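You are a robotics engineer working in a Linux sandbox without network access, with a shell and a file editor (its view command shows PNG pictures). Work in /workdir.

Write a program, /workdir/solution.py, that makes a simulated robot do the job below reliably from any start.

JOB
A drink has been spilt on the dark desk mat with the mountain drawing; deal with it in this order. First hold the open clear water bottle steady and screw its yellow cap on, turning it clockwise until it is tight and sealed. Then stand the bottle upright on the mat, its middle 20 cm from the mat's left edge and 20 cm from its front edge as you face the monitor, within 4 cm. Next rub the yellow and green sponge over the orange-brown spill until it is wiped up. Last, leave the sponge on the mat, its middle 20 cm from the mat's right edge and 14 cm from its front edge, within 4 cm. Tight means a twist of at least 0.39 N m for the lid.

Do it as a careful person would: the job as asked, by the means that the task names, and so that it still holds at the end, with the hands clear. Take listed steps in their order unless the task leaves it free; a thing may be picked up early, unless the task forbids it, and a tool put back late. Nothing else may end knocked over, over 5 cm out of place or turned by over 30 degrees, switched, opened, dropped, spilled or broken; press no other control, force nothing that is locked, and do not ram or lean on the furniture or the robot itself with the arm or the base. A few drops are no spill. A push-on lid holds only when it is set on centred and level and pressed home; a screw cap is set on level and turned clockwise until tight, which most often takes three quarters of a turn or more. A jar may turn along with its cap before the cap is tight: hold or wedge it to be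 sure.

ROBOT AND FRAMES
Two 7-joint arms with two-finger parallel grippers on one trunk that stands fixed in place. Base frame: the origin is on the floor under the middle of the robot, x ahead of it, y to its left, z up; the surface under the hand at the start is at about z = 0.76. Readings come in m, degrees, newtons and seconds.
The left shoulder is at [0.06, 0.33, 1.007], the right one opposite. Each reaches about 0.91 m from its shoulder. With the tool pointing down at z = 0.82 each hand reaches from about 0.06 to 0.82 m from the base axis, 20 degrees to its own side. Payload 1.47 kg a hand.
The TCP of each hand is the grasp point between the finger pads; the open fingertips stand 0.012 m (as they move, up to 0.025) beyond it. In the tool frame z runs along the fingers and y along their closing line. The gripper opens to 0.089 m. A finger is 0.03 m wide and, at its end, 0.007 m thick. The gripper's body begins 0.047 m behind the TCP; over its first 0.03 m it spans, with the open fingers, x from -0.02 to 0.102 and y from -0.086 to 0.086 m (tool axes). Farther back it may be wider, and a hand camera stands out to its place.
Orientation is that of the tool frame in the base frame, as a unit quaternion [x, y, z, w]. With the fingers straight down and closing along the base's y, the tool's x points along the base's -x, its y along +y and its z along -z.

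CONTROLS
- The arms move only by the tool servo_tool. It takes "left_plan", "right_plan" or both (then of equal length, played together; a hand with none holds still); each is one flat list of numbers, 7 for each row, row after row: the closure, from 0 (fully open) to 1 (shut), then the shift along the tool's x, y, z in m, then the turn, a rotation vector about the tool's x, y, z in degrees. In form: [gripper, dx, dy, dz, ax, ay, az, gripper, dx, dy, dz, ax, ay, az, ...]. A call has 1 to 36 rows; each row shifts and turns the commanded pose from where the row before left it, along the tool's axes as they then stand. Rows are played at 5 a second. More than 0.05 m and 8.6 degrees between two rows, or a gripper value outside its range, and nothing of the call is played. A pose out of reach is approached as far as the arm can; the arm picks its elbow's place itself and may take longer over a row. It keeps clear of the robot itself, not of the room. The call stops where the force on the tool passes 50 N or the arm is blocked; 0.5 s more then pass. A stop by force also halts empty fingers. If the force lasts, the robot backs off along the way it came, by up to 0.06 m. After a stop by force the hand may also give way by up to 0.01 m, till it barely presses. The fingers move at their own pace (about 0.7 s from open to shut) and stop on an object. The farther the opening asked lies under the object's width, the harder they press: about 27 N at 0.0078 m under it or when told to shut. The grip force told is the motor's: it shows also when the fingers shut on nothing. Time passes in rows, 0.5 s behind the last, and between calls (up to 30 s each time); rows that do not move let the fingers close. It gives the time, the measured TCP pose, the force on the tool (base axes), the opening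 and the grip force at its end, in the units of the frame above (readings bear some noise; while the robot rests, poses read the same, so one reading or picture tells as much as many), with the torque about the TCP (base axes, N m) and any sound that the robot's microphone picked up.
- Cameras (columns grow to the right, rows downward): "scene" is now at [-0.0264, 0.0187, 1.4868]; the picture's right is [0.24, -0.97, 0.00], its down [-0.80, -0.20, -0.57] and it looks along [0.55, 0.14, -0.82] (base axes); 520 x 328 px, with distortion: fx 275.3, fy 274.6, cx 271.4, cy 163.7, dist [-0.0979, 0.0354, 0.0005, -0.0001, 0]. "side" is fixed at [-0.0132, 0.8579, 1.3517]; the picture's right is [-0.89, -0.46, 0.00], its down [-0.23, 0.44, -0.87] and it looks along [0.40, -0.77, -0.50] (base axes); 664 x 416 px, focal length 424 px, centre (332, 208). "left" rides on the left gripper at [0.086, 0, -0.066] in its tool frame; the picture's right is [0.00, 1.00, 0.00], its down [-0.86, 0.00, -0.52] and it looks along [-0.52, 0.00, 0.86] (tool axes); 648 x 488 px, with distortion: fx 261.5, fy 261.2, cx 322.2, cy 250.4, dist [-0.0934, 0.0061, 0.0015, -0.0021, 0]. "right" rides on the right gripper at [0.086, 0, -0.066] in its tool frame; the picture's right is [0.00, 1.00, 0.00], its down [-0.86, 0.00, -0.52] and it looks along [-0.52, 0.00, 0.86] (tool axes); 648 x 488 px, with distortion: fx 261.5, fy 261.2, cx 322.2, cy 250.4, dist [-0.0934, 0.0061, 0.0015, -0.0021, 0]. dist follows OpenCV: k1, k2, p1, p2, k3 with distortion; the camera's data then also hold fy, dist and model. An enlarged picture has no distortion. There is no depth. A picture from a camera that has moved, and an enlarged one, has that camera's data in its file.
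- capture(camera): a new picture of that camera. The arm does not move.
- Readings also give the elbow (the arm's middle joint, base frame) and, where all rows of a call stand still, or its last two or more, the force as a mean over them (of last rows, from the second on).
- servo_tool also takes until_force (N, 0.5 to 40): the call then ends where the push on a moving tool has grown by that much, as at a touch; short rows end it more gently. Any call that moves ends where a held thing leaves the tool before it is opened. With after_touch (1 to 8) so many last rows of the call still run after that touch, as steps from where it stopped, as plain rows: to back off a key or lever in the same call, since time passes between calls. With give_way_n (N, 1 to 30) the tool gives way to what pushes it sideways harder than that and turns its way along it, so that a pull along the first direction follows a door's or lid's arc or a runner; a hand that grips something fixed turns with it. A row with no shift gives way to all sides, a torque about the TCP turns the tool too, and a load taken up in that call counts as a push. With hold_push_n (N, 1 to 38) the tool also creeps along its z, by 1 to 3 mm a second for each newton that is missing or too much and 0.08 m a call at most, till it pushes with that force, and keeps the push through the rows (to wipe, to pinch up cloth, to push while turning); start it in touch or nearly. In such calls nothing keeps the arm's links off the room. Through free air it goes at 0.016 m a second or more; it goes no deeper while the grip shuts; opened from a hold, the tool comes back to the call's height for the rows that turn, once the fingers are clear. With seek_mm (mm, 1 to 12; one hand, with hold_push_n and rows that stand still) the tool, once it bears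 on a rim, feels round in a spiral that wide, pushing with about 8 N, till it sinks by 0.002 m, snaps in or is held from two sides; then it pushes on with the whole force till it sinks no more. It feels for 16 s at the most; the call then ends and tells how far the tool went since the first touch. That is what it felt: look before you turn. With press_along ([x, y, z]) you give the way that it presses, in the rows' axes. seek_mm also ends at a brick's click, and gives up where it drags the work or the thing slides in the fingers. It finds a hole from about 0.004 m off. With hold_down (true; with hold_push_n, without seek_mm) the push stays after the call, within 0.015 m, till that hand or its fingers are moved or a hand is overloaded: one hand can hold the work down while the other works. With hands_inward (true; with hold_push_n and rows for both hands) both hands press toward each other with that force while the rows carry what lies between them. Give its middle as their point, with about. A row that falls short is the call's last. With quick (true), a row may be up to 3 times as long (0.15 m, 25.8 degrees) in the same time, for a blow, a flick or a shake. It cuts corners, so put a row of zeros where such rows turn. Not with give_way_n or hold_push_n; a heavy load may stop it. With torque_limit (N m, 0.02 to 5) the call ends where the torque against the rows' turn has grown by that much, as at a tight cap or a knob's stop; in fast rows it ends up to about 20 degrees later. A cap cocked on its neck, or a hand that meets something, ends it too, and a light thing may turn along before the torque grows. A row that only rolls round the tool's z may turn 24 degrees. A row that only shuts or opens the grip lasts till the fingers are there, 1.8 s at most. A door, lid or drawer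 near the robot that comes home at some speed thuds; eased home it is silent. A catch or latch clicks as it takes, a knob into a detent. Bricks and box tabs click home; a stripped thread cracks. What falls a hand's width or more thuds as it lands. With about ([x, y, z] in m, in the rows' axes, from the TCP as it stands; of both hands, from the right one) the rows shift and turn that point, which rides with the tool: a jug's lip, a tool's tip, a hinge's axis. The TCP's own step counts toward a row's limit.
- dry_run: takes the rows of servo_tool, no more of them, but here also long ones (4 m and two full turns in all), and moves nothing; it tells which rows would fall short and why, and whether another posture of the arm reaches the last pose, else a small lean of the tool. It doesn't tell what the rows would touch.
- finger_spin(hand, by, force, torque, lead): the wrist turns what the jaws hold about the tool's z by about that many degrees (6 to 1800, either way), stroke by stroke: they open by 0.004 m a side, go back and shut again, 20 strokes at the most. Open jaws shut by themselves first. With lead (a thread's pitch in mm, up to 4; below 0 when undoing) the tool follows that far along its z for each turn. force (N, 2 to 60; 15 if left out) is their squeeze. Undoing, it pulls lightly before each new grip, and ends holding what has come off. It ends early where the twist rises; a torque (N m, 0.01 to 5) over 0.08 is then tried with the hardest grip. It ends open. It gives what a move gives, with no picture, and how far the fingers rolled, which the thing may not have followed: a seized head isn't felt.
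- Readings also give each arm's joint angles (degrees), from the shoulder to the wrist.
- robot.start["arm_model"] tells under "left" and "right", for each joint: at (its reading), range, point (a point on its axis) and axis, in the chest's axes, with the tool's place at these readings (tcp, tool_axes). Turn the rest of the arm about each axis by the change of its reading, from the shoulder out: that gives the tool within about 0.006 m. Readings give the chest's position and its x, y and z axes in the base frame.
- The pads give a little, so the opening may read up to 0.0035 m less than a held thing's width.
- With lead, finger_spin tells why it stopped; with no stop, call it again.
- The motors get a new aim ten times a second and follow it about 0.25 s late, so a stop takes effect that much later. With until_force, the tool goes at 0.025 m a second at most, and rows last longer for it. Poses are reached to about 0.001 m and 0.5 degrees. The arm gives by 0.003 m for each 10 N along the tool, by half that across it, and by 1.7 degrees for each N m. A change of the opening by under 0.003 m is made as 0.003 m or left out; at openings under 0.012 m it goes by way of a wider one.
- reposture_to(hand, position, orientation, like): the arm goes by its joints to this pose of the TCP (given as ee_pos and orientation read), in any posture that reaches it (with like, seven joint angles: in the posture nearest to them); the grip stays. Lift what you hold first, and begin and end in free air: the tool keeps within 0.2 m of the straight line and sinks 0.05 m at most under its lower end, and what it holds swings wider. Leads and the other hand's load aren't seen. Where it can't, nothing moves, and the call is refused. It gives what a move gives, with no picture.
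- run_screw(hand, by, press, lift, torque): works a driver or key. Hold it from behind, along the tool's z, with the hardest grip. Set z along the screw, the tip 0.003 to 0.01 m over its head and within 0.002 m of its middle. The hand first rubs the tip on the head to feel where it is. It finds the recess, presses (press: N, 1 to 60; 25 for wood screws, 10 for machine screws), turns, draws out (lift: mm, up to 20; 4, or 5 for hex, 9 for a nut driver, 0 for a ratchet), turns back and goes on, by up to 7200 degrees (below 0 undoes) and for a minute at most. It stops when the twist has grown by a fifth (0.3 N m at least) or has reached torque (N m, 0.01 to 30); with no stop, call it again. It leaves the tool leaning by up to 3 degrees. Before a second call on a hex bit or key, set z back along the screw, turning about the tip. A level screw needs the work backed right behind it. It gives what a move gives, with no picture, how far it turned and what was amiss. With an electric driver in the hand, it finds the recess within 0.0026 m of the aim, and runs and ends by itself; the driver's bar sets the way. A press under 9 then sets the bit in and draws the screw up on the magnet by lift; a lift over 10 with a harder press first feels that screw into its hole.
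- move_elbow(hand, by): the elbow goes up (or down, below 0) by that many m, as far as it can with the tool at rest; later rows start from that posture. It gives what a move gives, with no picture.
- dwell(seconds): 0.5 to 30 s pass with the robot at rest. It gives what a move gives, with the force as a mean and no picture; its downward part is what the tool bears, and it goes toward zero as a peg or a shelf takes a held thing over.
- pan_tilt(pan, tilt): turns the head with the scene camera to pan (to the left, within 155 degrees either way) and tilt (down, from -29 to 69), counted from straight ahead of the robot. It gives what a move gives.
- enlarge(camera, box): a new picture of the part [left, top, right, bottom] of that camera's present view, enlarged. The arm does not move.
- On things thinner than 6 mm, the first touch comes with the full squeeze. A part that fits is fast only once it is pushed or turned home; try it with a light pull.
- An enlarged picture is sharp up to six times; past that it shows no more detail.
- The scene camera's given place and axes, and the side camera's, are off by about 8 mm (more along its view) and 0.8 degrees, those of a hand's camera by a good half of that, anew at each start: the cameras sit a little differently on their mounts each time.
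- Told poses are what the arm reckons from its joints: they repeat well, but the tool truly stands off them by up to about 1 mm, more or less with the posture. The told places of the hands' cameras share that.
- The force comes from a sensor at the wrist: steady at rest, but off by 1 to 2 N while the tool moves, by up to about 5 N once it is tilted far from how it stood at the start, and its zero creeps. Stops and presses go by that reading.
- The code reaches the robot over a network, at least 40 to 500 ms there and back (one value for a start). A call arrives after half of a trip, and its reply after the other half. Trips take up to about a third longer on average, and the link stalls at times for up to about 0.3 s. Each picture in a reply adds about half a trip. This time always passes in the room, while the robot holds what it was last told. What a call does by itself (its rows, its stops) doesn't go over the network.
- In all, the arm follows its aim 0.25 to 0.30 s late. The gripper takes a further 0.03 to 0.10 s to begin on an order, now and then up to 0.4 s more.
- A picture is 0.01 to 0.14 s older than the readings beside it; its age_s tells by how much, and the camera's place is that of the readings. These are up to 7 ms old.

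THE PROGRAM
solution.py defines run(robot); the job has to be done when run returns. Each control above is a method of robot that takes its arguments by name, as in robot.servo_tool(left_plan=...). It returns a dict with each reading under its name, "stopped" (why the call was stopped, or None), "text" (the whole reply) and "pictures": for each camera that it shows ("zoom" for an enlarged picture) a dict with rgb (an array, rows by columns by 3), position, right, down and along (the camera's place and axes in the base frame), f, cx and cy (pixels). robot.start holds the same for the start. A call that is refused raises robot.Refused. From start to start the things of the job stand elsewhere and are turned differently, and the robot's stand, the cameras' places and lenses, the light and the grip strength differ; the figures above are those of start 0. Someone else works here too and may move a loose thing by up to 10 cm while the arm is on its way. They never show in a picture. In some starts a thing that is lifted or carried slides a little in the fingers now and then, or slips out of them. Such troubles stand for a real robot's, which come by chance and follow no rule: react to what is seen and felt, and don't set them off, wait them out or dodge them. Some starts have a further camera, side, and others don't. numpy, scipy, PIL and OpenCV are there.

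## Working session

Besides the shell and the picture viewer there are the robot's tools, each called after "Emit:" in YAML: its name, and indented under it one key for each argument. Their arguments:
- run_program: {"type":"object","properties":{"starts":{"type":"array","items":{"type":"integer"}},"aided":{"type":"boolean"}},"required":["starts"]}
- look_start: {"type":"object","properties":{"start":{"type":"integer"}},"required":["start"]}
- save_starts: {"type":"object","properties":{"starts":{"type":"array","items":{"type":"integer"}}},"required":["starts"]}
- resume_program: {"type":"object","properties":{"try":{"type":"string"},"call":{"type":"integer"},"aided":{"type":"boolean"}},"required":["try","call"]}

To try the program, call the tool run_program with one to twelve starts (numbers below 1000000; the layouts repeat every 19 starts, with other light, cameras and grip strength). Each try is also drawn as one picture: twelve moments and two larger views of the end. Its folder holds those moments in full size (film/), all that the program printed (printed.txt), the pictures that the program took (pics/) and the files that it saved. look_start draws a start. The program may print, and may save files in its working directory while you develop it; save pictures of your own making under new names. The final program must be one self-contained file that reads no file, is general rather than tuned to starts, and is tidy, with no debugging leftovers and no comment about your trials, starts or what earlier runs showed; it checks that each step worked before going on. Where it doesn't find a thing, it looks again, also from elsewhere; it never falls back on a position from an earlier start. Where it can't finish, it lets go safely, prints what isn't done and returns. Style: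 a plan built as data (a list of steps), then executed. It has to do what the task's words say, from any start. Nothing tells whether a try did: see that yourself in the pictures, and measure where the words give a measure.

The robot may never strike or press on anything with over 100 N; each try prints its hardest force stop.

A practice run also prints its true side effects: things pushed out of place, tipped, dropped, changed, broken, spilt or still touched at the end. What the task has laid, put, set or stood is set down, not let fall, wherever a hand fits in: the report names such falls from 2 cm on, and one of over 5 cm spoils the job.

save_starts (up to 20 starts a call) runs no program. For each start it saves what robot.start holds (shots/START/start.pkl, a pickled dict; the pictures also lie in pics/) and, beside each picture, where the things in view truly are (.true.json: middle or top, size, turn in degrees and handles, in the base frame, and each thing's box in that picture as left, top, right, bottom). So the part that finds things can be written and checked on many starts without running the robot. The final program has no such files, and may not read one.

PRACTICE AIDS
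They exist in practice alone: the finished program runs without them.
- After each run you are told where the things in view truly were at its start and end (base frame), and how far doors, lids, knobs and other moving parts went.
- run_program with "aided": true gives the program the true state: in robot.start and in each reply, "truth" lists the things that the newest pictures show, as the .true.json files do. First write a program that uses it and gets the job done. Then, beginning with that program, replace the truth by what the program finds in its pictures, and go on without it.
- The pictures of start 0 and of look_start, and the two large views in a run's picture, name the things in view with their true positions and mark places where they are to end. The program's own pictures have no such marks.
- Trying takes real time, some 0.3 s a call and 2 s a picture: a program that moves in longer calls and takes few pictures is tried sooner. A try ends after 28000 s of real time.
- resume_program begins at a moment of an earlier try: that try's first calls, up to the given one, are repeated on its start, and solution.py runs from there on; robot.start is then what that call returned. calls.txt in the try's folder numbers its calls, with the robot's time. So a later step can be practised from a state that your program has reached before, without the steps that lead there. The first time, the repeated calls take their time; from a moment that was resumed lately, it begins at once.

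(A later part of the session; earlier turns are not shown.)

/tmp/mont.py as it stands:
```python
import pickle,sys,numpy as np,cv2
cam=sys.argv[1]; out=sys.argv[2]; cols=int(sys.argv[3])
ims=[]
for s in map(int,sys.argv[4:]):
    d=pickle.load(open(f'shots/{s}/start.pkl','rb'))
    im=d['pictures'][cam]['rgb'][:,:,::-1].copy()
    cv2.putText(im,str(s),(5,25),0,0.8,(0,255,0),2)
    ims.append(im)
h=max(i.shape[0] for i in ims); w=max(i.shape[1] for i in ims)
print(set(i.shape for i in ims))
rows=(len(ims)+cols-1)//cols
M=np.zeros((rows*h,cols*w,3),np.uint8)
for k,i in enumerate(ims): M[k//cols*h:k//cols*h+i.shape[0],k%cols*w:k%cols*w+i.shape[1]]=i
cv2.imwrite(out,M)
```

View /tmp/v/a.png

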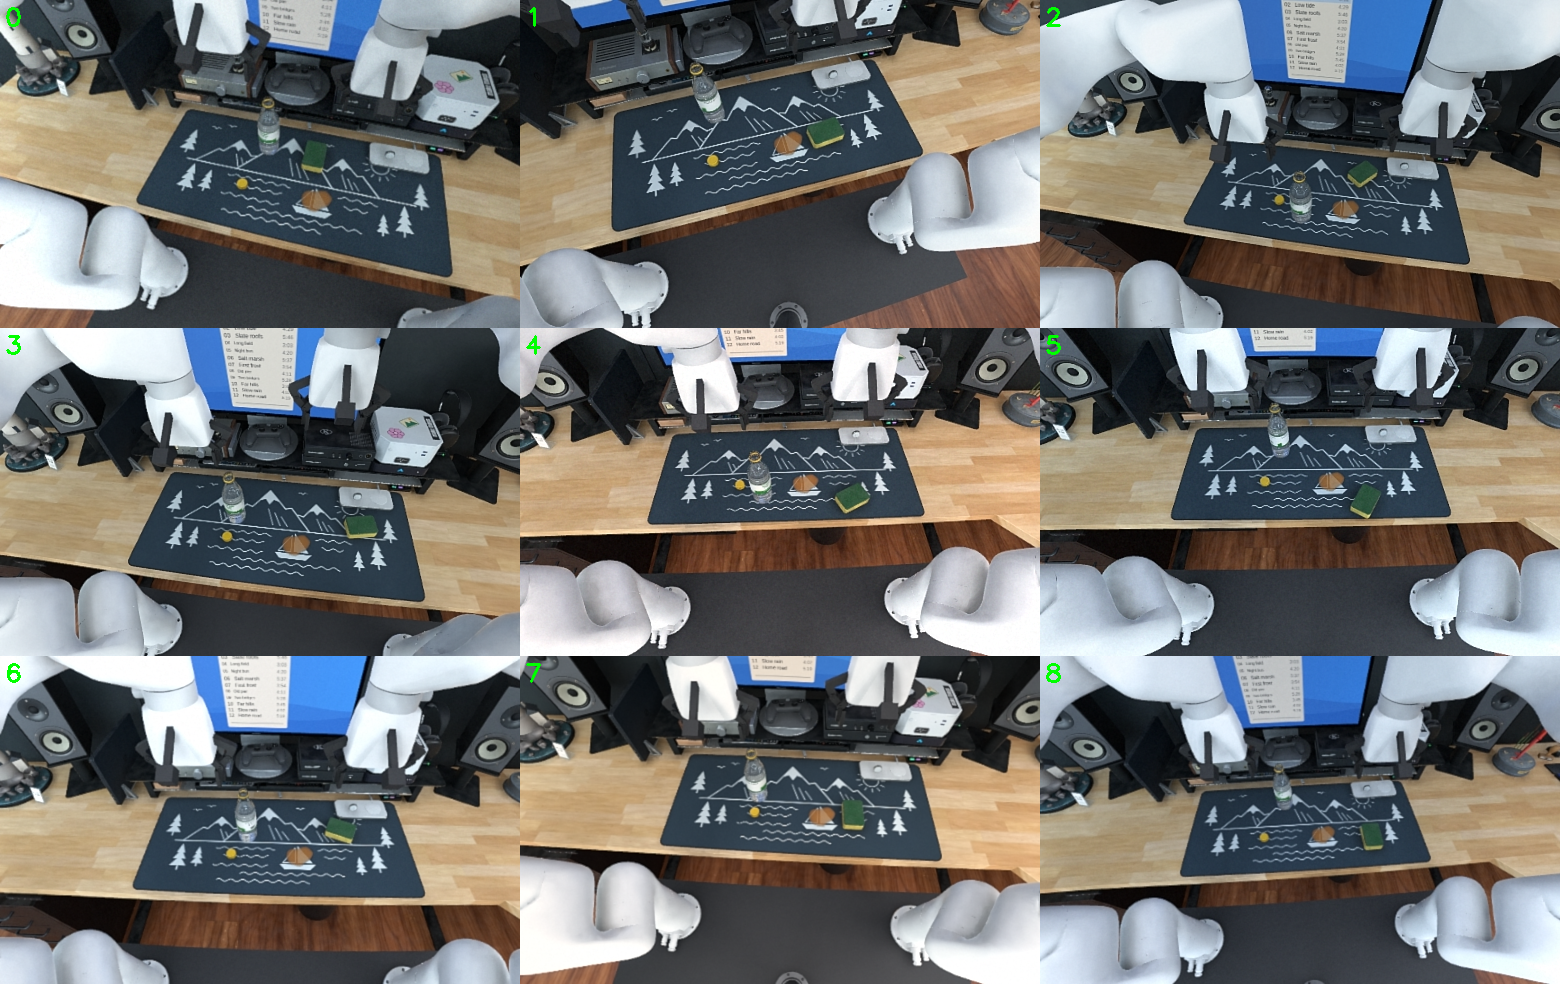

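View /tmp/v/b.png

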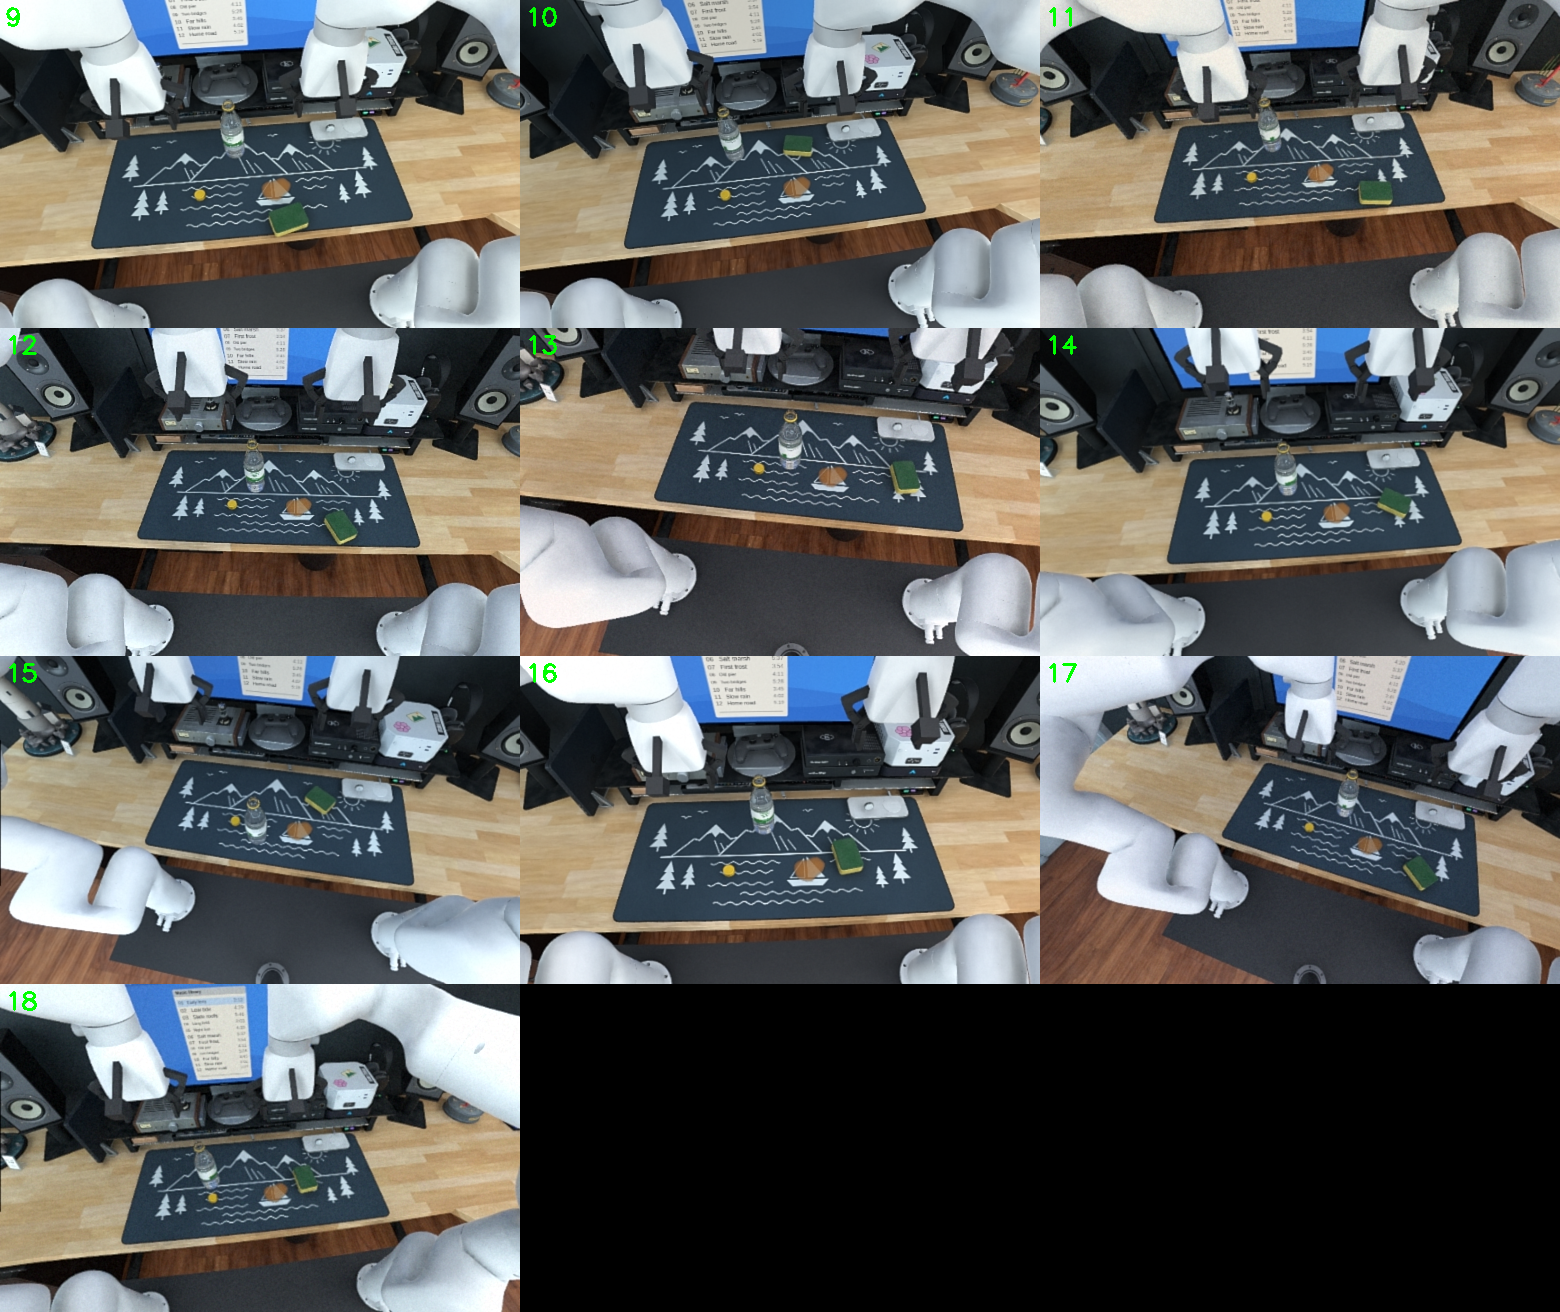

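```bash
cd /workdir; python3 /tmp/mont.py left /tmp/v/a.png 3 0 1 2 3 4 15; python3 /tmp/mont.py side /tmp/v/b.png 3 0 1 2 3 4 15
```

```text
{(488, 648, 3)}
{(416, 664, 3)}
```

View /tmp/v/a.png

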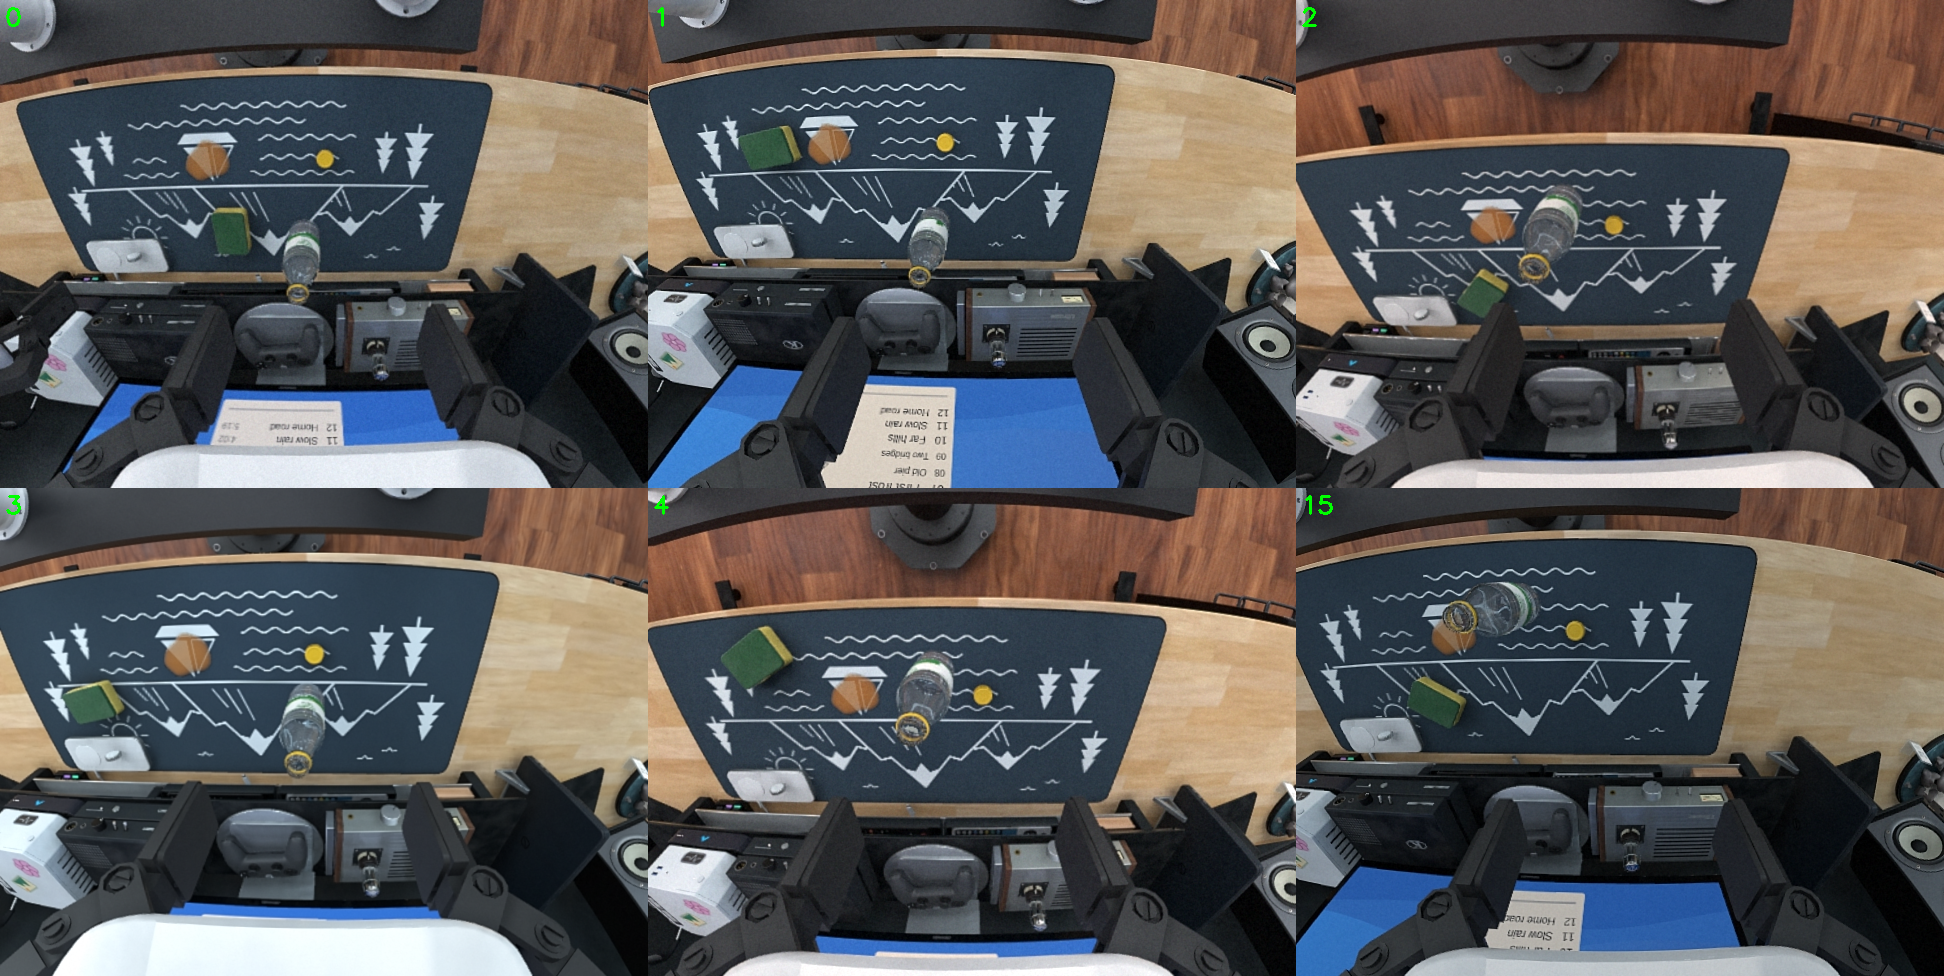

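View /tmp/v/b.png

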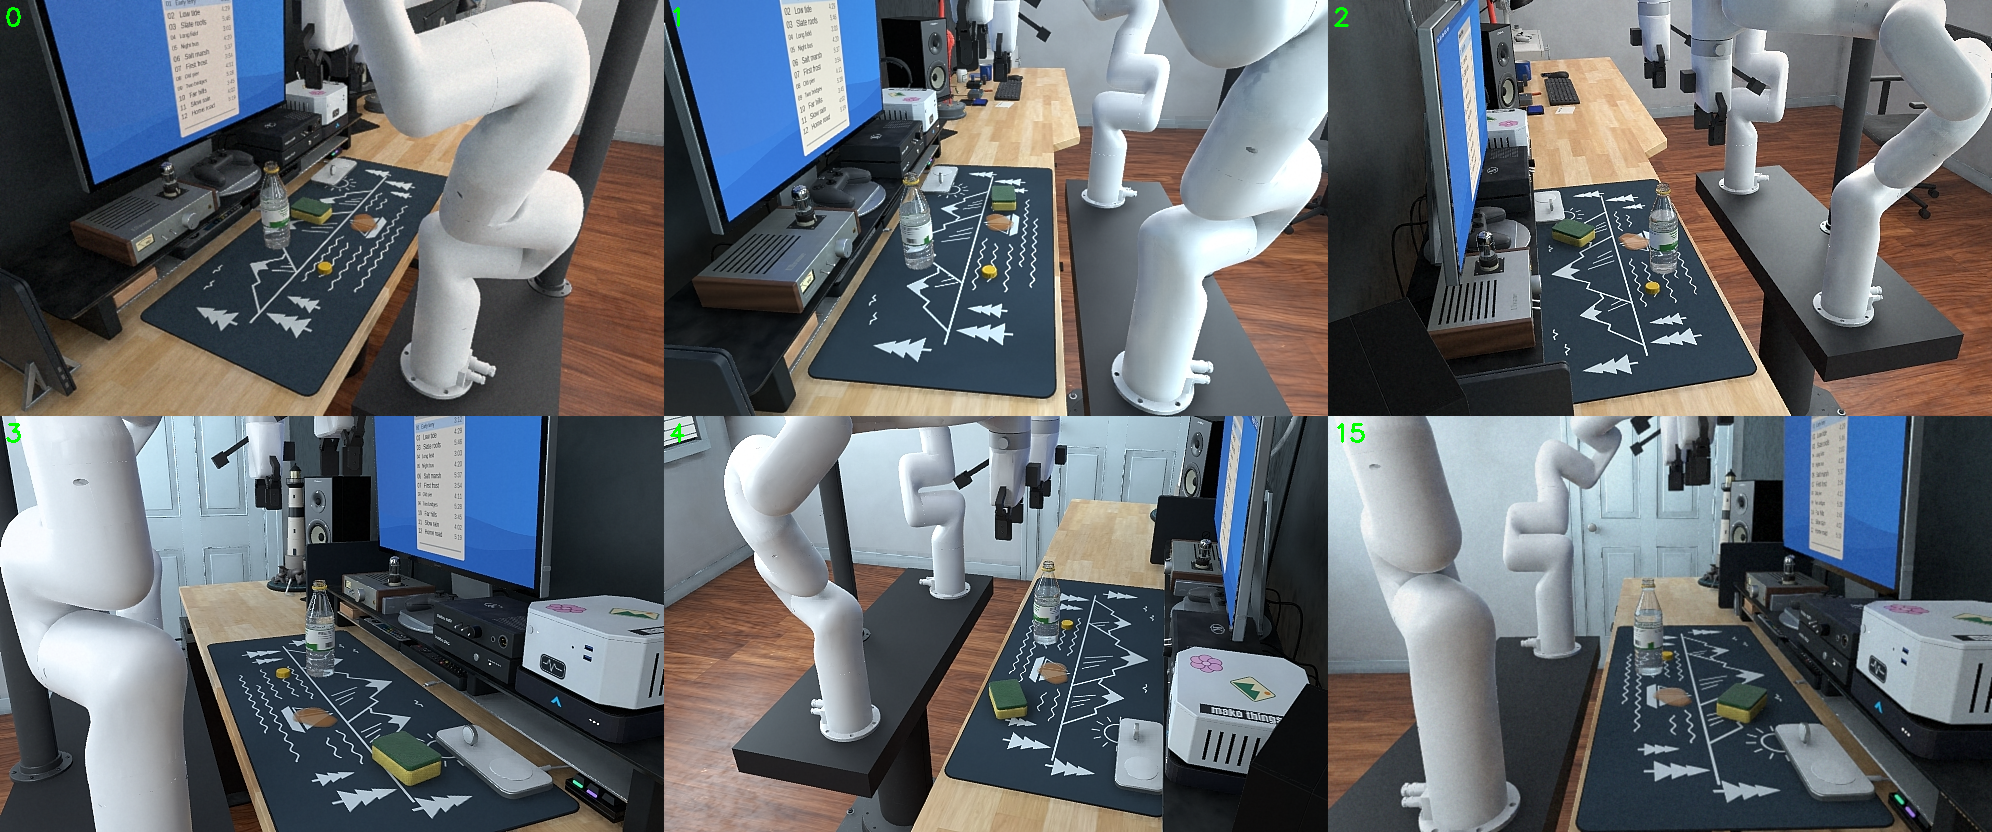

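```bash
mkdir -p /workdir/dev; cd /workdir/dev; cat > kin.py <<'E'
import pickle,numpy as np
from scipy.spatial.transform import Rotation as Rot
d=pickle.load(open('/workdir/shots/0/start.pkl','rb'))
M=d['arm_model']; CH=np.array(d['chest position'])
def fk(h,q):
    m=M[h]; R=np.eye(3); t=np.zeros(3); pts=[]; axs=[]
    for i in range(7):
        p=R@np.array(m['point'][i])+t; a=R@np.array(m['axis'][i]); a/=np.linalg.norm(a)
        pts.append(p+CH); axs.append(a)
        Q=Rot.from_rotvec(a*np.radians(q[i]-m['at'][i])).as_matrix()
        R=Q@R; t=Q@(t-p)+p
    return R@np.array(m['tcp'])+t+CH, R@np.array(m['tool_axes']).T, np.array(pts), np.array(axs)
def ik(h,p,R,q):
    q=np.array(q,float); rg=np.array(M[h]['range'])
    for it in range(100):
        P,Q,pts,axs=fk(h,q)
        e=np.r_[p-P,Rot.from_matrix(R@Q.T).as_rotvec()*0.3]
        if np.linalg.norm(e)<1e-5: break
        J=np.vstack([np.cross(axs,P-pts).T,axs.T*0.3])
        dq=J.T@np.linalg.solve(J@J.T+1e-4*np.eye(6),e)
        dq=np.degrees(dq); dq*=min(1,10/np.abs(dq).max())
        q=np.clip(q+dq,rg[:,0],rg[:,1])
    return q,np.linalg.norm(e)
DOWN=np.diag([-1.,1,-1])
def tool(yaw,pitch=90):
    return Rot.from_euler('z',yaw,degrees=True).as_matrix()@Rot.from_euler('y',pitch-90,degrees=True).as_matrix()@DOWN
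def track(h,q,p,R,n=20):
    P,Q,_,_=fk(h,q); rv=Rot.from_matrix(R@Q.T).as_rotvec()
    for s in np.linspace(0,1,n)[1:]:
        q,e=ik(h,P+(np.array(p)-P)*s,Rot.from_rotvec(rv*s).as_matrix()@Q,q)
    return q,e
if __name__=='__main__':
    np.set_printoptions(precision=3,suppress=True,linewidth=200)
    for b in [(0.305,0.114),(0.406,0.071),(0.456,0.03),(0.583,0.101),(0.433,0.185),(0.31,-0.01),(0.51,0.3),(0.41,0.3)]:
        for pitch in (20,30):
            yaw=np.degrees(np.arctan2(b[1]+0.33,b[0]-0.06))
            R=tool(yaw,pitch); u=np.array([np.cos(np.radians(yaw)),np.sin(np.radians(yaw)),0])
            q=M['right']['at']
            for back in (0.1,0):
                q,e=track('right',q,np.array([*b,0.87])-back*u,R)
                pts=fk('right',q)[2]
                print(b,pitch,back,round(yaw),q.round(0),round(e,4),'elbow',pts[3],'wrist',pts[5])
E
python3 kin.py
```

```text
(0.305, 0.114) 20 0.1 61 [  70.   31.   -9.  169.   -0.  -90. -175.] 0.0 elbow [ 0.134 -0.147  1.23 ] wrist [ 0.138 -0.202  0.883]
(0.305, 0.114) 20 0 61 [  70.   32.  -10.  153.   -1.  -74. -175.] 0.0 elbow [ 0.135 -0.147  1.229] wrist [ 0.187 -0.115  0.883]
(0.305, 0.114) 30 0.1 61 [  78.   15.  -18.  173.   -3.  -68. -175.] 0.0005 elbow [ 0.101 -0.21   1.276] wrist [ 0.141 -0.197  0.928]
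(0.305, 0.114) 30 0 61 [  77.   21.  -17.  155.   -4.  -56. -173.] 0.0 elbow [ 0.11  -0.184  1.262] wrist [ 0.192 -0.111  0.928]
(0.406, 0.071) 20 0.1 49 [  59.   31.   -9.  166.   -0.  -86. -175.] 0.0 elbow [ 0.168 -0.169  1.232] wrist [ 0.177 -0.204  0.883]
(0.406, 0.071) 20 0 49 [  58.   33.  -10.  149.   -1.  -71. -175.] 0.0 elbow [ 0.174 -0.163  1.226] wrist [ 0.243 -0.129  0.883]
(0.406, 0.071) 30 0.1 49 [  65.   16.  -16.  169.   -3.  -65. -175.] 0.0002 elbow [ 0.129 -0.219  1.274] wrist [ 0.181 -0.199  0.928]
(0.406, 0.071) 30 0 49 [  63.   23.  -16.  151.   -4.  -53. -172.] 0.0 elbow [ 0.145 -0.192  1.257] wrist [ 0.25  -0.126  0.928]
(0.456, 0.03) 20 0.1 42 [  52.   31.  -10.  165.   -1.  -85. -175.] 0.0 elbow [ 0.187 -0.183  1.233] wrist [ 0.196 -0.216  0.883]
(0.456, 0.03) 20 0 42 [  51.   33.  -10.  148.   -1.  -70. -174.] 0.0 elbow [ 0.194 -0.178  1.225] wrist [ 0.27  -0.149  0.883]
(0.456, 0.03) 30 0.1 42 [  58.   16.  -16.  168.   -3.  -64. -175.] 0.0001 elbow [ 0.143 -0.227  1.274] wrist [ 0.2   -0.211  0.928]
(0.456, 0.03) 30 0 42 [  56.   24.  -15.  150.   -4.  -53. -172.] 0.0 elbow [ 0.163 -0.202  1.255] wrist [ 0.277 -0.147  0.928]
(0.583, 0.101) 20 0.1 39 [ -10.   22.   48.  134. -175.   39.  -20.] 0.0051 elbow [ 0.208 -0.316  1.265] wrist [ 0.362 -0.114  1.022]
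(0.583, 0.101) 20 0 39 [   0.   38.   41.  110. -172.   31.  -31.] 0.0 elbow [ 0.271 -0.294  1.213] wrist [ 0.446 -0.063  1.015]
(0.583, 0.101) 30 0.1 39 [   5.   18.   33.  126. -172.   22.  -17.] 0.0 elbow [ 0.188 -0.289  1.272] wrist [ 0.383 -0.093  1.056]
(0.583, 0.101) 30 0 39 [  15.   34.   26.  102. -163.   14.  -30.] 0.0 elbow [ 0.25  -0.257  1.224] wrist [ 0.468 -0.044  1.05 ]
(0.433, 0.185) 20 0.1 54 [ -80.  -48.  129.  147.   -7.  -72. -143.] 0.0 elbow [ 0.059 -0.088  1.18 ] wrist [ 0.263 -0.127  0.897]
(0.433, 0.185) 20 0 54 [ -87.  -53.  132.  127.  -10.  -60. -139.] 0.0 elbow [ 0.087 -0.074  1.157] wrist [ 0.326 -0.048  0.9  ]
(0.433, 0.185) 30 0.1 54 [ -80.  -35.  127.  148.  -18.  -56. -146.] 0.0 elbow [ 0.066 -0.131  1.228] wrist [ 0.265 -0.12   0.939]
(0.433, 0.185) 30 0 54 [ -90.  -43.  133.  127.  -23.  -46. -138.] 0.0 elbow [ 0.098 -0.105  1.198] wrist [ 0.332 -0.041  0.944]
(0.31, -0.01) 20 0.1 52 [ -33. -116.  122.  181.   12.  -95.  -62.] 0.0321 elbow [-0.125 -0.154  0.854] wrist [ 0.18  -0.283  0.97 ]
(0.31, -0.01) 20 0 52 [ -46. -116.  102.  168.   -3.  -94.  -67.] 0.0 elbow [-0.081 -0.107  0.869] wrist [ 0.229 -0.228  0.982]
(0.31, -0.01) 30 0.1 52 [ -55.  -63.  107.  181.  -17.  -95. -124.] 0.0413 elbow [-0.051 -0.081  1.126] wrist [ 0.174 -0.286  0.951]
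(0.31, -0.01) 30 0 52 [ -56.  -61.  101.  170.  -24.  -80. -120.] 0.0 elbow [-0.043 -0.085  1.142] wrist [ 0.219 -0.234  0.96 ]
(0.51, 0.3) 20 0.1 54 [  27.   33.   28.  111. -175.   30.  -19.] 0.0 elbow [ 0.223 -0.217  1.229] wrist [0.352 0.035 1.022]
(0.51, 0.3) 20 0 54 [  35.   49.   24.   81. -170.   18.  -27.] 0.0 elbow [ 0.255 -0.166  1.162] wrist [0.417 0.11  1.018]
(0.51, 0.3) 30 0.1 54 [  96.   58.  -62.  115.  -33.  -48. -113.] 0.0 elbow [ 0.078 -0.066  1.144] wrist [ 0.376 -0.008  0.968]
(0.51, 0.3) 30 0 54 [  79.   62.  -50.   85.  -46.  -33. -103.] 0.0 elbow [ 0.153 -0.069  1.117] wrist [0.441 0.076 0.979]
(0.41, 0.3) 20 0.1 61 [   9.   34.   52.  124. -173.   37.  -32.] 0.0 elbow [ 0.241 -0.26   1.233] wrist [0.295 0.01  1.015]
(0.41, 0.3) 20 0 61 [  21.   48.   45.   99. -168.   28.  -42.] 0.0 elbow [ 0.271 -0.207  1.177] wrist [0.351 0.089 1.007]
(0.41, 0.3) 30 0.1 61 [  26.   26.   35.  117. -166.   19.  -27.] 0.0 elbow [ 0.197 -0.23   1.252] wrist [0.304 0.038 1.052]
(0.41, 0.3) 30 0 61 [  38.   41.   24.   91. -155.   10.  -40.] 0.0 elbow [ 0.228 -0.172  1.195] wrist [0.363 0.115 1.043]
```

```bash
cd /workdir; cat > solution.py <<'E'
import numpy as np, pickle, cv2
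from scipy.spatial.transform import Rotation as Rot
np.set_printoptions(precision=4,suppress=True,linewidth=200)
DOWN=np.diag([-1.,1,-1])
def tool(yaw,pitch=90):
    return Rot.from_euler('z',yaw,degrees=True).as_matrix()@Rot.from_euler('y',pitch-90,degrees=True).as_matrix()@DOWN
class S: pass
def run(robot):
    st=S(); st.r=robot.start; n=[0]
    def save(r,name):
        pickle.dump(r,open(f'r{n[0]:02d}_{name}.pkl','wb')); n[0]+=1
    def pose(h): return np.array(st.r[h+'_ee_pos']),Rot.from_quat(st.r[h+'_orientation']).as_matrix()
    def move(h,p,R,g=0,step=0.03,**kw):
        P,Q=pose(h); rv=Rot.from_matrix(Q.T@R).as_rotvec(degrees=True); d=np.array(p)-P
        k=int(max(1,np.ceil(np.linalg.norm(d)/step),np.ceil(np.linalg.norm(rv)/8)))
        rows=[]
        for i in range(k):
            Qi=Q@Rot.from_rotvec(rv*i/k,degrees=True).as_matrix()
            rows+=[g,*(Qi.T@d/k),*(rv/k)]
        st.r=robot.servo_tool(**{h+'_plan':[float(x) for x in rows]},**kw)
        print('move',h,np.array(p),'->',st.r[h+'_ee_pos'],'rot err',Rot.from_matrix(pose(h)[1].T@R).as_rotvec(degrees=True),st.r[h+'_joint angles'],st.r['stopped'],st.r['clock'],list(st.r['pictures']))
    def cap(c,name):
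        r=robot.capture(camera=c); save(r,name); return r
    T={t['name']:t for t in robot.start['truth']} if isinstance(robot.start['truth'],list) else None
    print(type(robot.start['truth']), list(T) if T else robot.start['truth'])
    b=np.array(T['water bottle']['centre']); c=np.array(T['lid']['centre'])
    r=robot.enlarge(camera='side',box=[210,150,370,260]); save(r,'zoom'); print(r['text']); print(r.keys())
    move('left',[c[0],c[1],1.05],tool(0)); print(st.r['text']); print(st.r.keys())
    r=cap('left','l0'); print(r['text'])
    move('left',[b[0],b[1],1.03],tool(0)); cap('left','l1')
    move('left',[b[0],b[1],1.03],tool(90)); cap('left','l2')
    move('left',[b[0],b[1],1.03],tool(179)); cap('left','l3')
    move('left',[c[0],c[1],1.05],tool(0))
    move('left',[c[0],c[1],0.85],tool(0)); cap('left','l4'); cap('side','s')
    move('left',[c[0],c[1]+0.1,1.1],tool(0))
    yaw=np.degrees(np.arctan2(b[1]+0.33,b[0]-0.06)); u=np.array([np.cos(np.radians(yaw)),np.sin(np.radians(yaw)),0])
    g=np.array([b[0],b[1],0.87])
    move('right',g-0.14*u+[0,0,0.1],tool(yaw,25)); cap('right','r0')
    move('right',g-0.12*u,tool(yaw,25)); cap('right','r1'); cap('side','s'); cap('scene','s')
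E
```

```text
(no output)
```

Emit:
run_program:
  starts: [0]
  aided: true

```text
start 0: the program ran to its end; ended at 27 s after 20 calls; force stops 0; side effects: sponge was laid on the spill, not wiped over it; picture: runs/002_start0/film.png
truly, at the start (base frame, m): water bottle middle [0.504, 0.156, 0.87], turned -102.0 degrees; desk mat top [0.37, 0.06, 0.763], turned -90.0 degrees; sponge middle [0.493, 0.006, 0.779]; headphone level knob middle [0.584, -0.166, 0.942], turned to 0.0 degrees (shut 0.0, open 270.0); headphone amplifier middle [0.67, -0.137, 0.94], turned -90.0 degrees; monitor screen middle [0.689, 0.13, 1.184], turned to -0.0 degrees (shut 0.0, open 14.0); audio converter middle [0.671, -0.133, 0.897], turned -90.0 degrees; desk mat middle [0.411, 0.045, 0.762], turned -90.0 degrees; remote control middle [0.628, -0.004, 0.826], turned -90.0 degrees; watch puck middle [0.545, -0.226, 0.793], turned to 0.0 degrees (shut 0.0, open 88.0); amplifier volume knob middle [0.591, 0.332, 0.902], turned to 0.0 degrees (shut 0.0, open 270.0); organiser tray middle [0.647, 0.004, 0.825], turned -90.0 degrees; amplifier valve middle [0.67, 0.296, 0.966], turned -90.0 degrees; lid middle [0.35, 0.2, 0.77], turned -90.0 degrees; game controller middle [0.695, 0.108, 0.918], turned -84.0 degrees; monitor turntable middle [0.747, 0.122, 1.011], turned to 0.0 degrees (shut 0.0, open 6.0)
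truly, at the end (base frame, m): water bottle middle [0.504, 0.156, 0.87], turned -102.0 degrees; desk mat top [0.37, 0.06, 0.763], turned -90.0 degrees; sponge middle [0.493, 0.006, 0.779]; desk mat middle [0.411, 0.045, 0.762], turned -90.0 degrees; lid middle [0.35, 0.2, 0.77], turned -90.0 degrees; remote control middle [0.628, -0.004, 0.826], turned -90.0 degrees; usb plug middle [0.631, 0.042, 0.763], turned -76.0 degrees; organiser tray middle [0.647, 0.004, 0.825], turned -90.0 degrees; remote control middle [0.628, 0.244, 0.826], turned -90.0 degrees; monitor middle [0.708, 0.108, 0.879], turned -91.0 degrees; input button middle [0.591, -0.166, 0.898], slid to -0.0 (shut 0.0, open 0.002); organiser tray middle [0.647, 0.244, 0.825], turned -90.0 degrees; game controller middle [0.695, 0.108, 0.918], turned -84.0 degrees; headphone level knob middle [0.584, -0.166, 0.942], turned to 0.0 degrees (shut 0.0, open 270.0); portable drive middle [0.682, 0.228, 0.895], turned -90.0 degrees; amplifier volume knob middle [0.591, 0.332, 0.902], turned to 0.0 degrees (shut 0.0, open 270.0)
truly, parts that move: headphone level knob turns from 0 (shut) to 270 (open) degrees: 0 at the start, 0 to 0 on the way, 0 at the end; monitor screen turns from 0 (shut) to 14 (open) degrees: -0 at the start, -0 to -0 on the way, -0 at the end; watch puck turns from 0 (shut) to 88 (open) degrees: 0 at the start, 0 to 0 on the way, 0 at the end; amplifier volume knob turns from 0 (shut) to 270 (open) degrees: 0 at the start, 0 to 0 on the way, 0 at the end; monitor turntable turns from 0 (shut) to 6 (open) degrees: 0 at the start, 0 to 0 on the way, 0 at the end; input button slides from 0 (shut) to 2 (open) mm: -0 at the start, -0 to -0 on the way, -0 at the end; computer power button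 slides from 0 (shut) to 2 (open) mm: -0 at the start, -0 to -0 on the way, -0 at the end; grey controller pairing button slides from 0 (shut) to 2 (open) mm: -0 at the start, -0 to -0 on the way, -0 at the end
None 1.8 []
clock: 1.8
left_ee_pos: [0.3502, 0.1998, 1.0496]
left_orientation: [-0.001, 1.0, 0.001, -0.001]
left_ft_force: [0.1, 0.1, 0.4]
left_torque: [-0.02, 0.02, 0.0]
left_grip_width: 0.0889
left_gripper_force: 0.0
left_joint angles: [65.0, -37.9, -29.9, 131.6, -18.0, 82.9, -137.0]
left_elbow: [0.023, 0.4719, 1.2659]
right_ee_pos: [0.3838, -0.0763, 1.1177]
right_orientation: [-0.001, 1.0, 0.0, 0.0]
right_ft_force: [-0.1, 0.0, 0.0]
right_torque: [0.0, -0.02, 0.0]
right_grip_width: 0.0889
right_gripper_force: 0.0
right_joint angles: [39.3, -12.2, -1.1, 105.1, -0.3, 87.1, -141.8]
right_elbow: [0.0521, -0.3372, 1.3039]
left joints allow a turn about the tool's z of: [100.0, -360.0]
chest position: [-0.0, 0.0, 1.007]
chest axes: [[1.0, 0.0, 0.0], [0.0, 1.0, 0.0], [0.0, 0.0, 1.0]]
head pan, tilt: [14.0, 55.2]
dict_keys(['stopped', 'text', 'clock', 'left_ee_pos', 'left_orientation', 'left_ft_force', 'left_torque', 'left_grip_width', 'left_gripper_force', 'left_joint angles', 'left_elbow', 'right_ee_pos', 'right_orientation', 'right_ft_force', 'right_torque', 'right_grip_width', 'right_gripper_force', 'right_joint angles', 'right_elbow', "left joints allow a turn about the tool's z of", 'chest position', 'chest axes', 'head pan, tilt', 'truth', 'pictures'])
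taken
move left [0.504 0.156 1.03 ] -> [0.5034, 0.1566, 1.0309] rot err [-0.2292  0.2292 -0.1146] [72.1, -1.1, -50.3, 107.2, -0.8, 73.3, -158.1] None 4.0 []
move left [0.504 0.156 1.03 ] -> [0.5038, 0.1552, 1.0297] rot err [-0.081   0.2431  0.3242] [67.1, -0.5, -45.4, 106.9, -0.5, 73.4, -67.8] None 7.2 []
move left [0.504 0.156 1.03 ] -> [0.504, 0.1566, 1.0299] rot err [-0.2272  0.2312 -0.1459] [62.9, -0.3, -41.4, 106.8, -0.3, 73.7, 20.4] None 10.4 []
move left [0.35 0.2  1.05] -> [0.3507, 0.2006, 1.0495] rot err [-0.4584  0.2292 -0.1146] [84.7, -47.8, -41.2, 130.7, -29.1, 88.7, -125.4] None 15.9 []
move left [0.35 0.2  0.85] -> [0.3493, 0.2002, 0.8501] rot err [ 0.2292 -0.1146  0.    ] [86.8, -39.2, -64.1, 154.0, -44.1, 55.0, -122.1] None 18.0 []
move left [0.35 0.3  1.1 ] -> [0.3498, 0.3008, 1.0992] rot err [-0.2292  0.     -0.1146] [74.1, -54.4, -37.8, 124.4, -30.4, 101.5, -137.1] None 20.8 []
move right [0.4096 0.0526 0.97  ] -> [0.4099, 0.0528, 0.9697] rot err [ 0.1268 -0.1626 -0.1826] [122.9, -37.8, -78.0, 142.3, -145.3, 26.8, -65.6] None 24.9 []
move right [0.4231 0.0674 0.87  ] -> [0.4234, 0.0674, 0.8702] rot err [0.0134 0.2962 0.1784] [144.3, -46.1, -102.1, 140.9, -163.7, 39.5, -57.7] None 26.6 []
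```

```bash
cd /workdir; ls -R runs/002_start0 | head -80; head -c 2500 runs/002_start0/printed.txt; cat runs/002_start0/calls.txt | cut -c1-150
```

```text
runs/002_start0:
calls.txt
film
film.png
pics
printed.txt
r00_zoom.pkl
r01_l0.pkl
r02_l1.pkl
r03_l2.pkl
r04_l3.pkl
r05_l4.pkl
r06_s.pkl
r07_r0.pkl
r08_r1.pkl
r09_s.pkl
r10_s.pkl
solution.py

runs/002_start0/film:
00_0s.png
01_0s.png
02_7s.png
03_7s.png
04_16s.png
05_16s.png
06_25s.png
07_25s.png
08_27s.png
09_27s.png
10_27s.png
11_27s.png

runs/002_start0/pics:
000_left.json
000_left.png
000_right.json
000_right.png
000_scene.json
000_scene.png
000_side.json
000_side.png
001_zoom.json
001_zoom.png
003_left.json
003_left.png
005_left.json
005_left.png
008_left.json
008_left.png
010_left.json
010_left.png
014_left.json
014_left.png
015_side.json
015_side.png
019_right.json
019_right.png
021_right.json
021_right.png
022_side.json
022_side.png
023_scene.json
023_scene.png
<class 'list'> ['water bottle', 'desk mat', 'sponge', 'headphone level knob', 'headphone amplifier', 'monitor screen', 'audio converter', 'remote control', 'watch puck', 'amplifier volume knob', 'organiser tray', 'amplifier valve', 'lid', 'game controller', 'monitor turntable']
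3.78 times; it has an f, cx and cy of its own
dict_keys(['stopped', 'text', '3.78 times; it has an f, cx and cy of its own', 'truth', 'pictures'])
move left [0.35 0.2  1.05] -> [0.3502, 0.1998, 1.0496] rot err [ 0.1146 -0.1146  0.1146] [65.0, -37.9, -29.9, 131.6, -18.0, 82.9, -137.0] None 1.8 []
clock: 1.8
left_ee_pos: [0.3502, 0.1998, 1.0496]
left_orientation: [-0.001, 1.0, 0.001, -0.001]
left_ft_force: [0.1, 0.1, 0.4]
left_torque: [-0.02, 0.02, 0.0]
left_grip_width: 0.0889
left_gripper_force: 0.0
left_joint angles: [65.0, -37.9, -29.9, 131.6, -18.0, 82.9, -137.0]
left_elbow: [0.023, 0.4719, 1.2659]
right_ee_pos: [0.3838, -0.0763, 1.1177]
right_orientation: [-0.001, 1.0, 0.0, 0.0]
right_ft_force: [-0.1, 0.0, 0.0]
right_torque: [0.0, -0.02, 0.0]
right_grip_width: 0.0889
right_gripper_force: 0.0
right_joint angles: [39.3, -12.2, -1.1, 105.1, -0.3, 87.1, -141.8]
right_elbow: [0.0521, -0.3372, 1.3039]
left joints allow a turn about the tool's z of: [100.0, -360.0]
chest position: [-0.0, 0.0, 1.007]
chest axes: [[1.0, 0.0, 0.0], [0.0, 1.0, 0.0], [0.0, 0.0, 1.0]]
head pan, tilt: [14.0, 55.2]
dict_keys(['stopped', 'text', 'clock', 'left_ee_pos', 'left_orientation', 'left_ft_force', 'left_torque', 'left_grip_width', 'left_gripper_force', 'left_joint angles', 'left_elbow', 'right_ee_pos', 'right_orientation', 'right_ft_force', 'right_torque', 'right_grip_width', 'right_gripper_force', 'right_joint angles', 'right_elbow', "left joints allow a turn about the tool's z of", 'chest position', 'chest axes', 'head pan, tilt', 'truth', 'pictures'])
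taken
move left [0.504 0.156 1.03 ] -> [0.5034, 0.1566, 1.0309] rot err [-0.2292  0.2292 -0.1146] [72.1, -1.1, -50.3, 107.2, -0.8, 73.3, -158.1] None 4.0 []
move left [0.504 0.156 1.03 ] -> [0.5038, 0.1552, 1.0297] rot err [-0.081   0.2431  0.3242] [67.1, -0.5, -45.4, 106.9, -0.5, 73.4, -67.8] None 7.2 []
move left [0.504 0.156 1.03 ] -> [0.504, 0.1566, 1.0299] rot err [-0.2272  0.2312 -0.1459] [62.9, -0.3, -41.4, 106.8, -0.3, 73.7, 20.4] None 10.4 []
move left [0.35 0.2  1.05] -> [0.3507, 0.2006, 1.0495] rot err [-0.4584  0.2292 -0.1146] [84.7, -47.8, -41.2, 130.7, -29.1, 88.7, -125.4] None 15.9 []
move left [0.35 0.2  0.85] -> [0.3493, 0.2002, 0.8501] 1 0.1 s enlarge
2 1.8 s servo_tool
3 1.9 s capture
4 4.0 s servo_tool
5 4.1 s capture
6 7.2 s servo_tool
7 7.3 s capture
8 10.4 s servo_tool
9 10.6 s capture
10 15.9 s servo_tool
11 18.0 s servo_tool
12 18.1 s capture
13 18.3 s capture
14 20.8 s servo_tool
15 24.9 s servo_tool
16 24.9 s capture
17 26.6 s servo_tool
18 26.7 s capture
19 26.9 s capture
20 27.1 s capture
```

View /workdir/runs/002_start0/film.png

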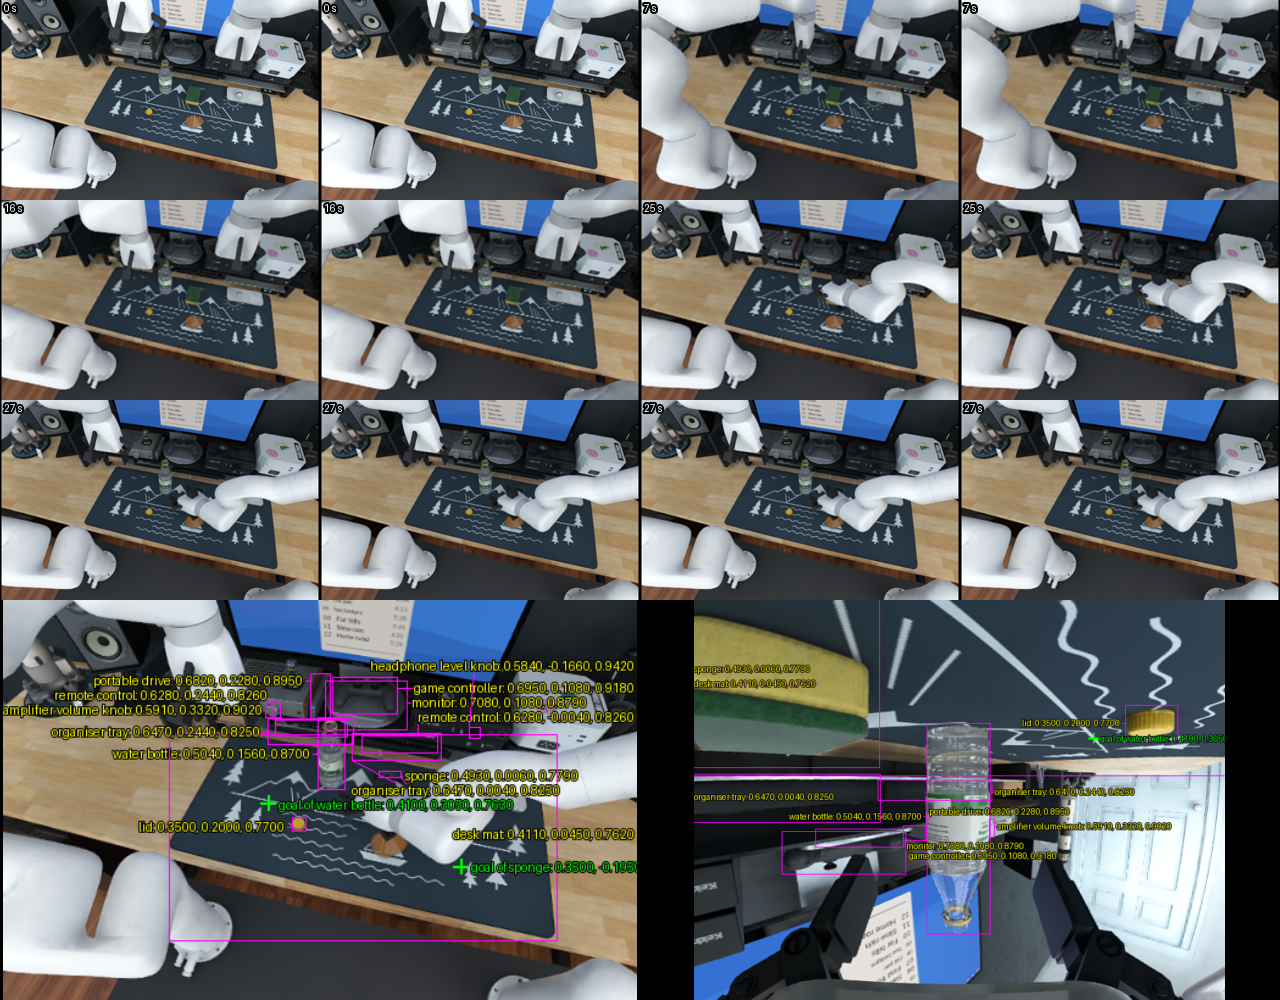

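```bash
cd /workdir; cat > dev/m.py <<'E'
import sys,cv2,numpy as np,os
# m.py cols scale files...
cols=int(sys.argv[1]); sc=float(sys.argv[2])
ims=[]
for f in sys.argv[3:]:
    i=cv2.imread(f); i=cv2.resize(i,None,fx=sc,fy=sc,interpolation=cv2.INTER_AREA if sc<1 else cv2.INTER_CUBIC)
    cv2.putText(i,os.path.basename(f)[:-4],(3,14),0,0.5,(0,255,0),1); ims.append(i)
h=max(i.shape[0] for i in ims); w=max(i.shape[1] for i in ims)
rows=(len(ims)+cols-1)//cols
M=np.zeros((rows*h,cols*w,3),np.uint8)
for k,i in enumerate(ims): M[k//cols*h:k//cols*h+i.shape[0],k%cols*w:k%cols*w+i.shape[1]]=i
cv2.imwrite('/tmp/v/a.png',M); print(M.shape)
E
P=runs/002_start0/pics; python3 dev/m.py 3 1 $P/001_zoom.png $P/005_left.png $P/008_left.png $P/014_left.png $P/021_right.png $P/022_side.png; cat $P/001_zoom.json
```

```text
(976, 1992, 3)
{"position": [-0.0132, 0.8579, 1.3517], "right": [-0.8889, -0.458, 0.0], "down": [-0.2283, 0.443, -0.867], "along": [0.3971, -0.7707, -0.4984], "f": 1604.5, "cx": 490.8, "cy": 219.3, "age_s": 0.033}
```

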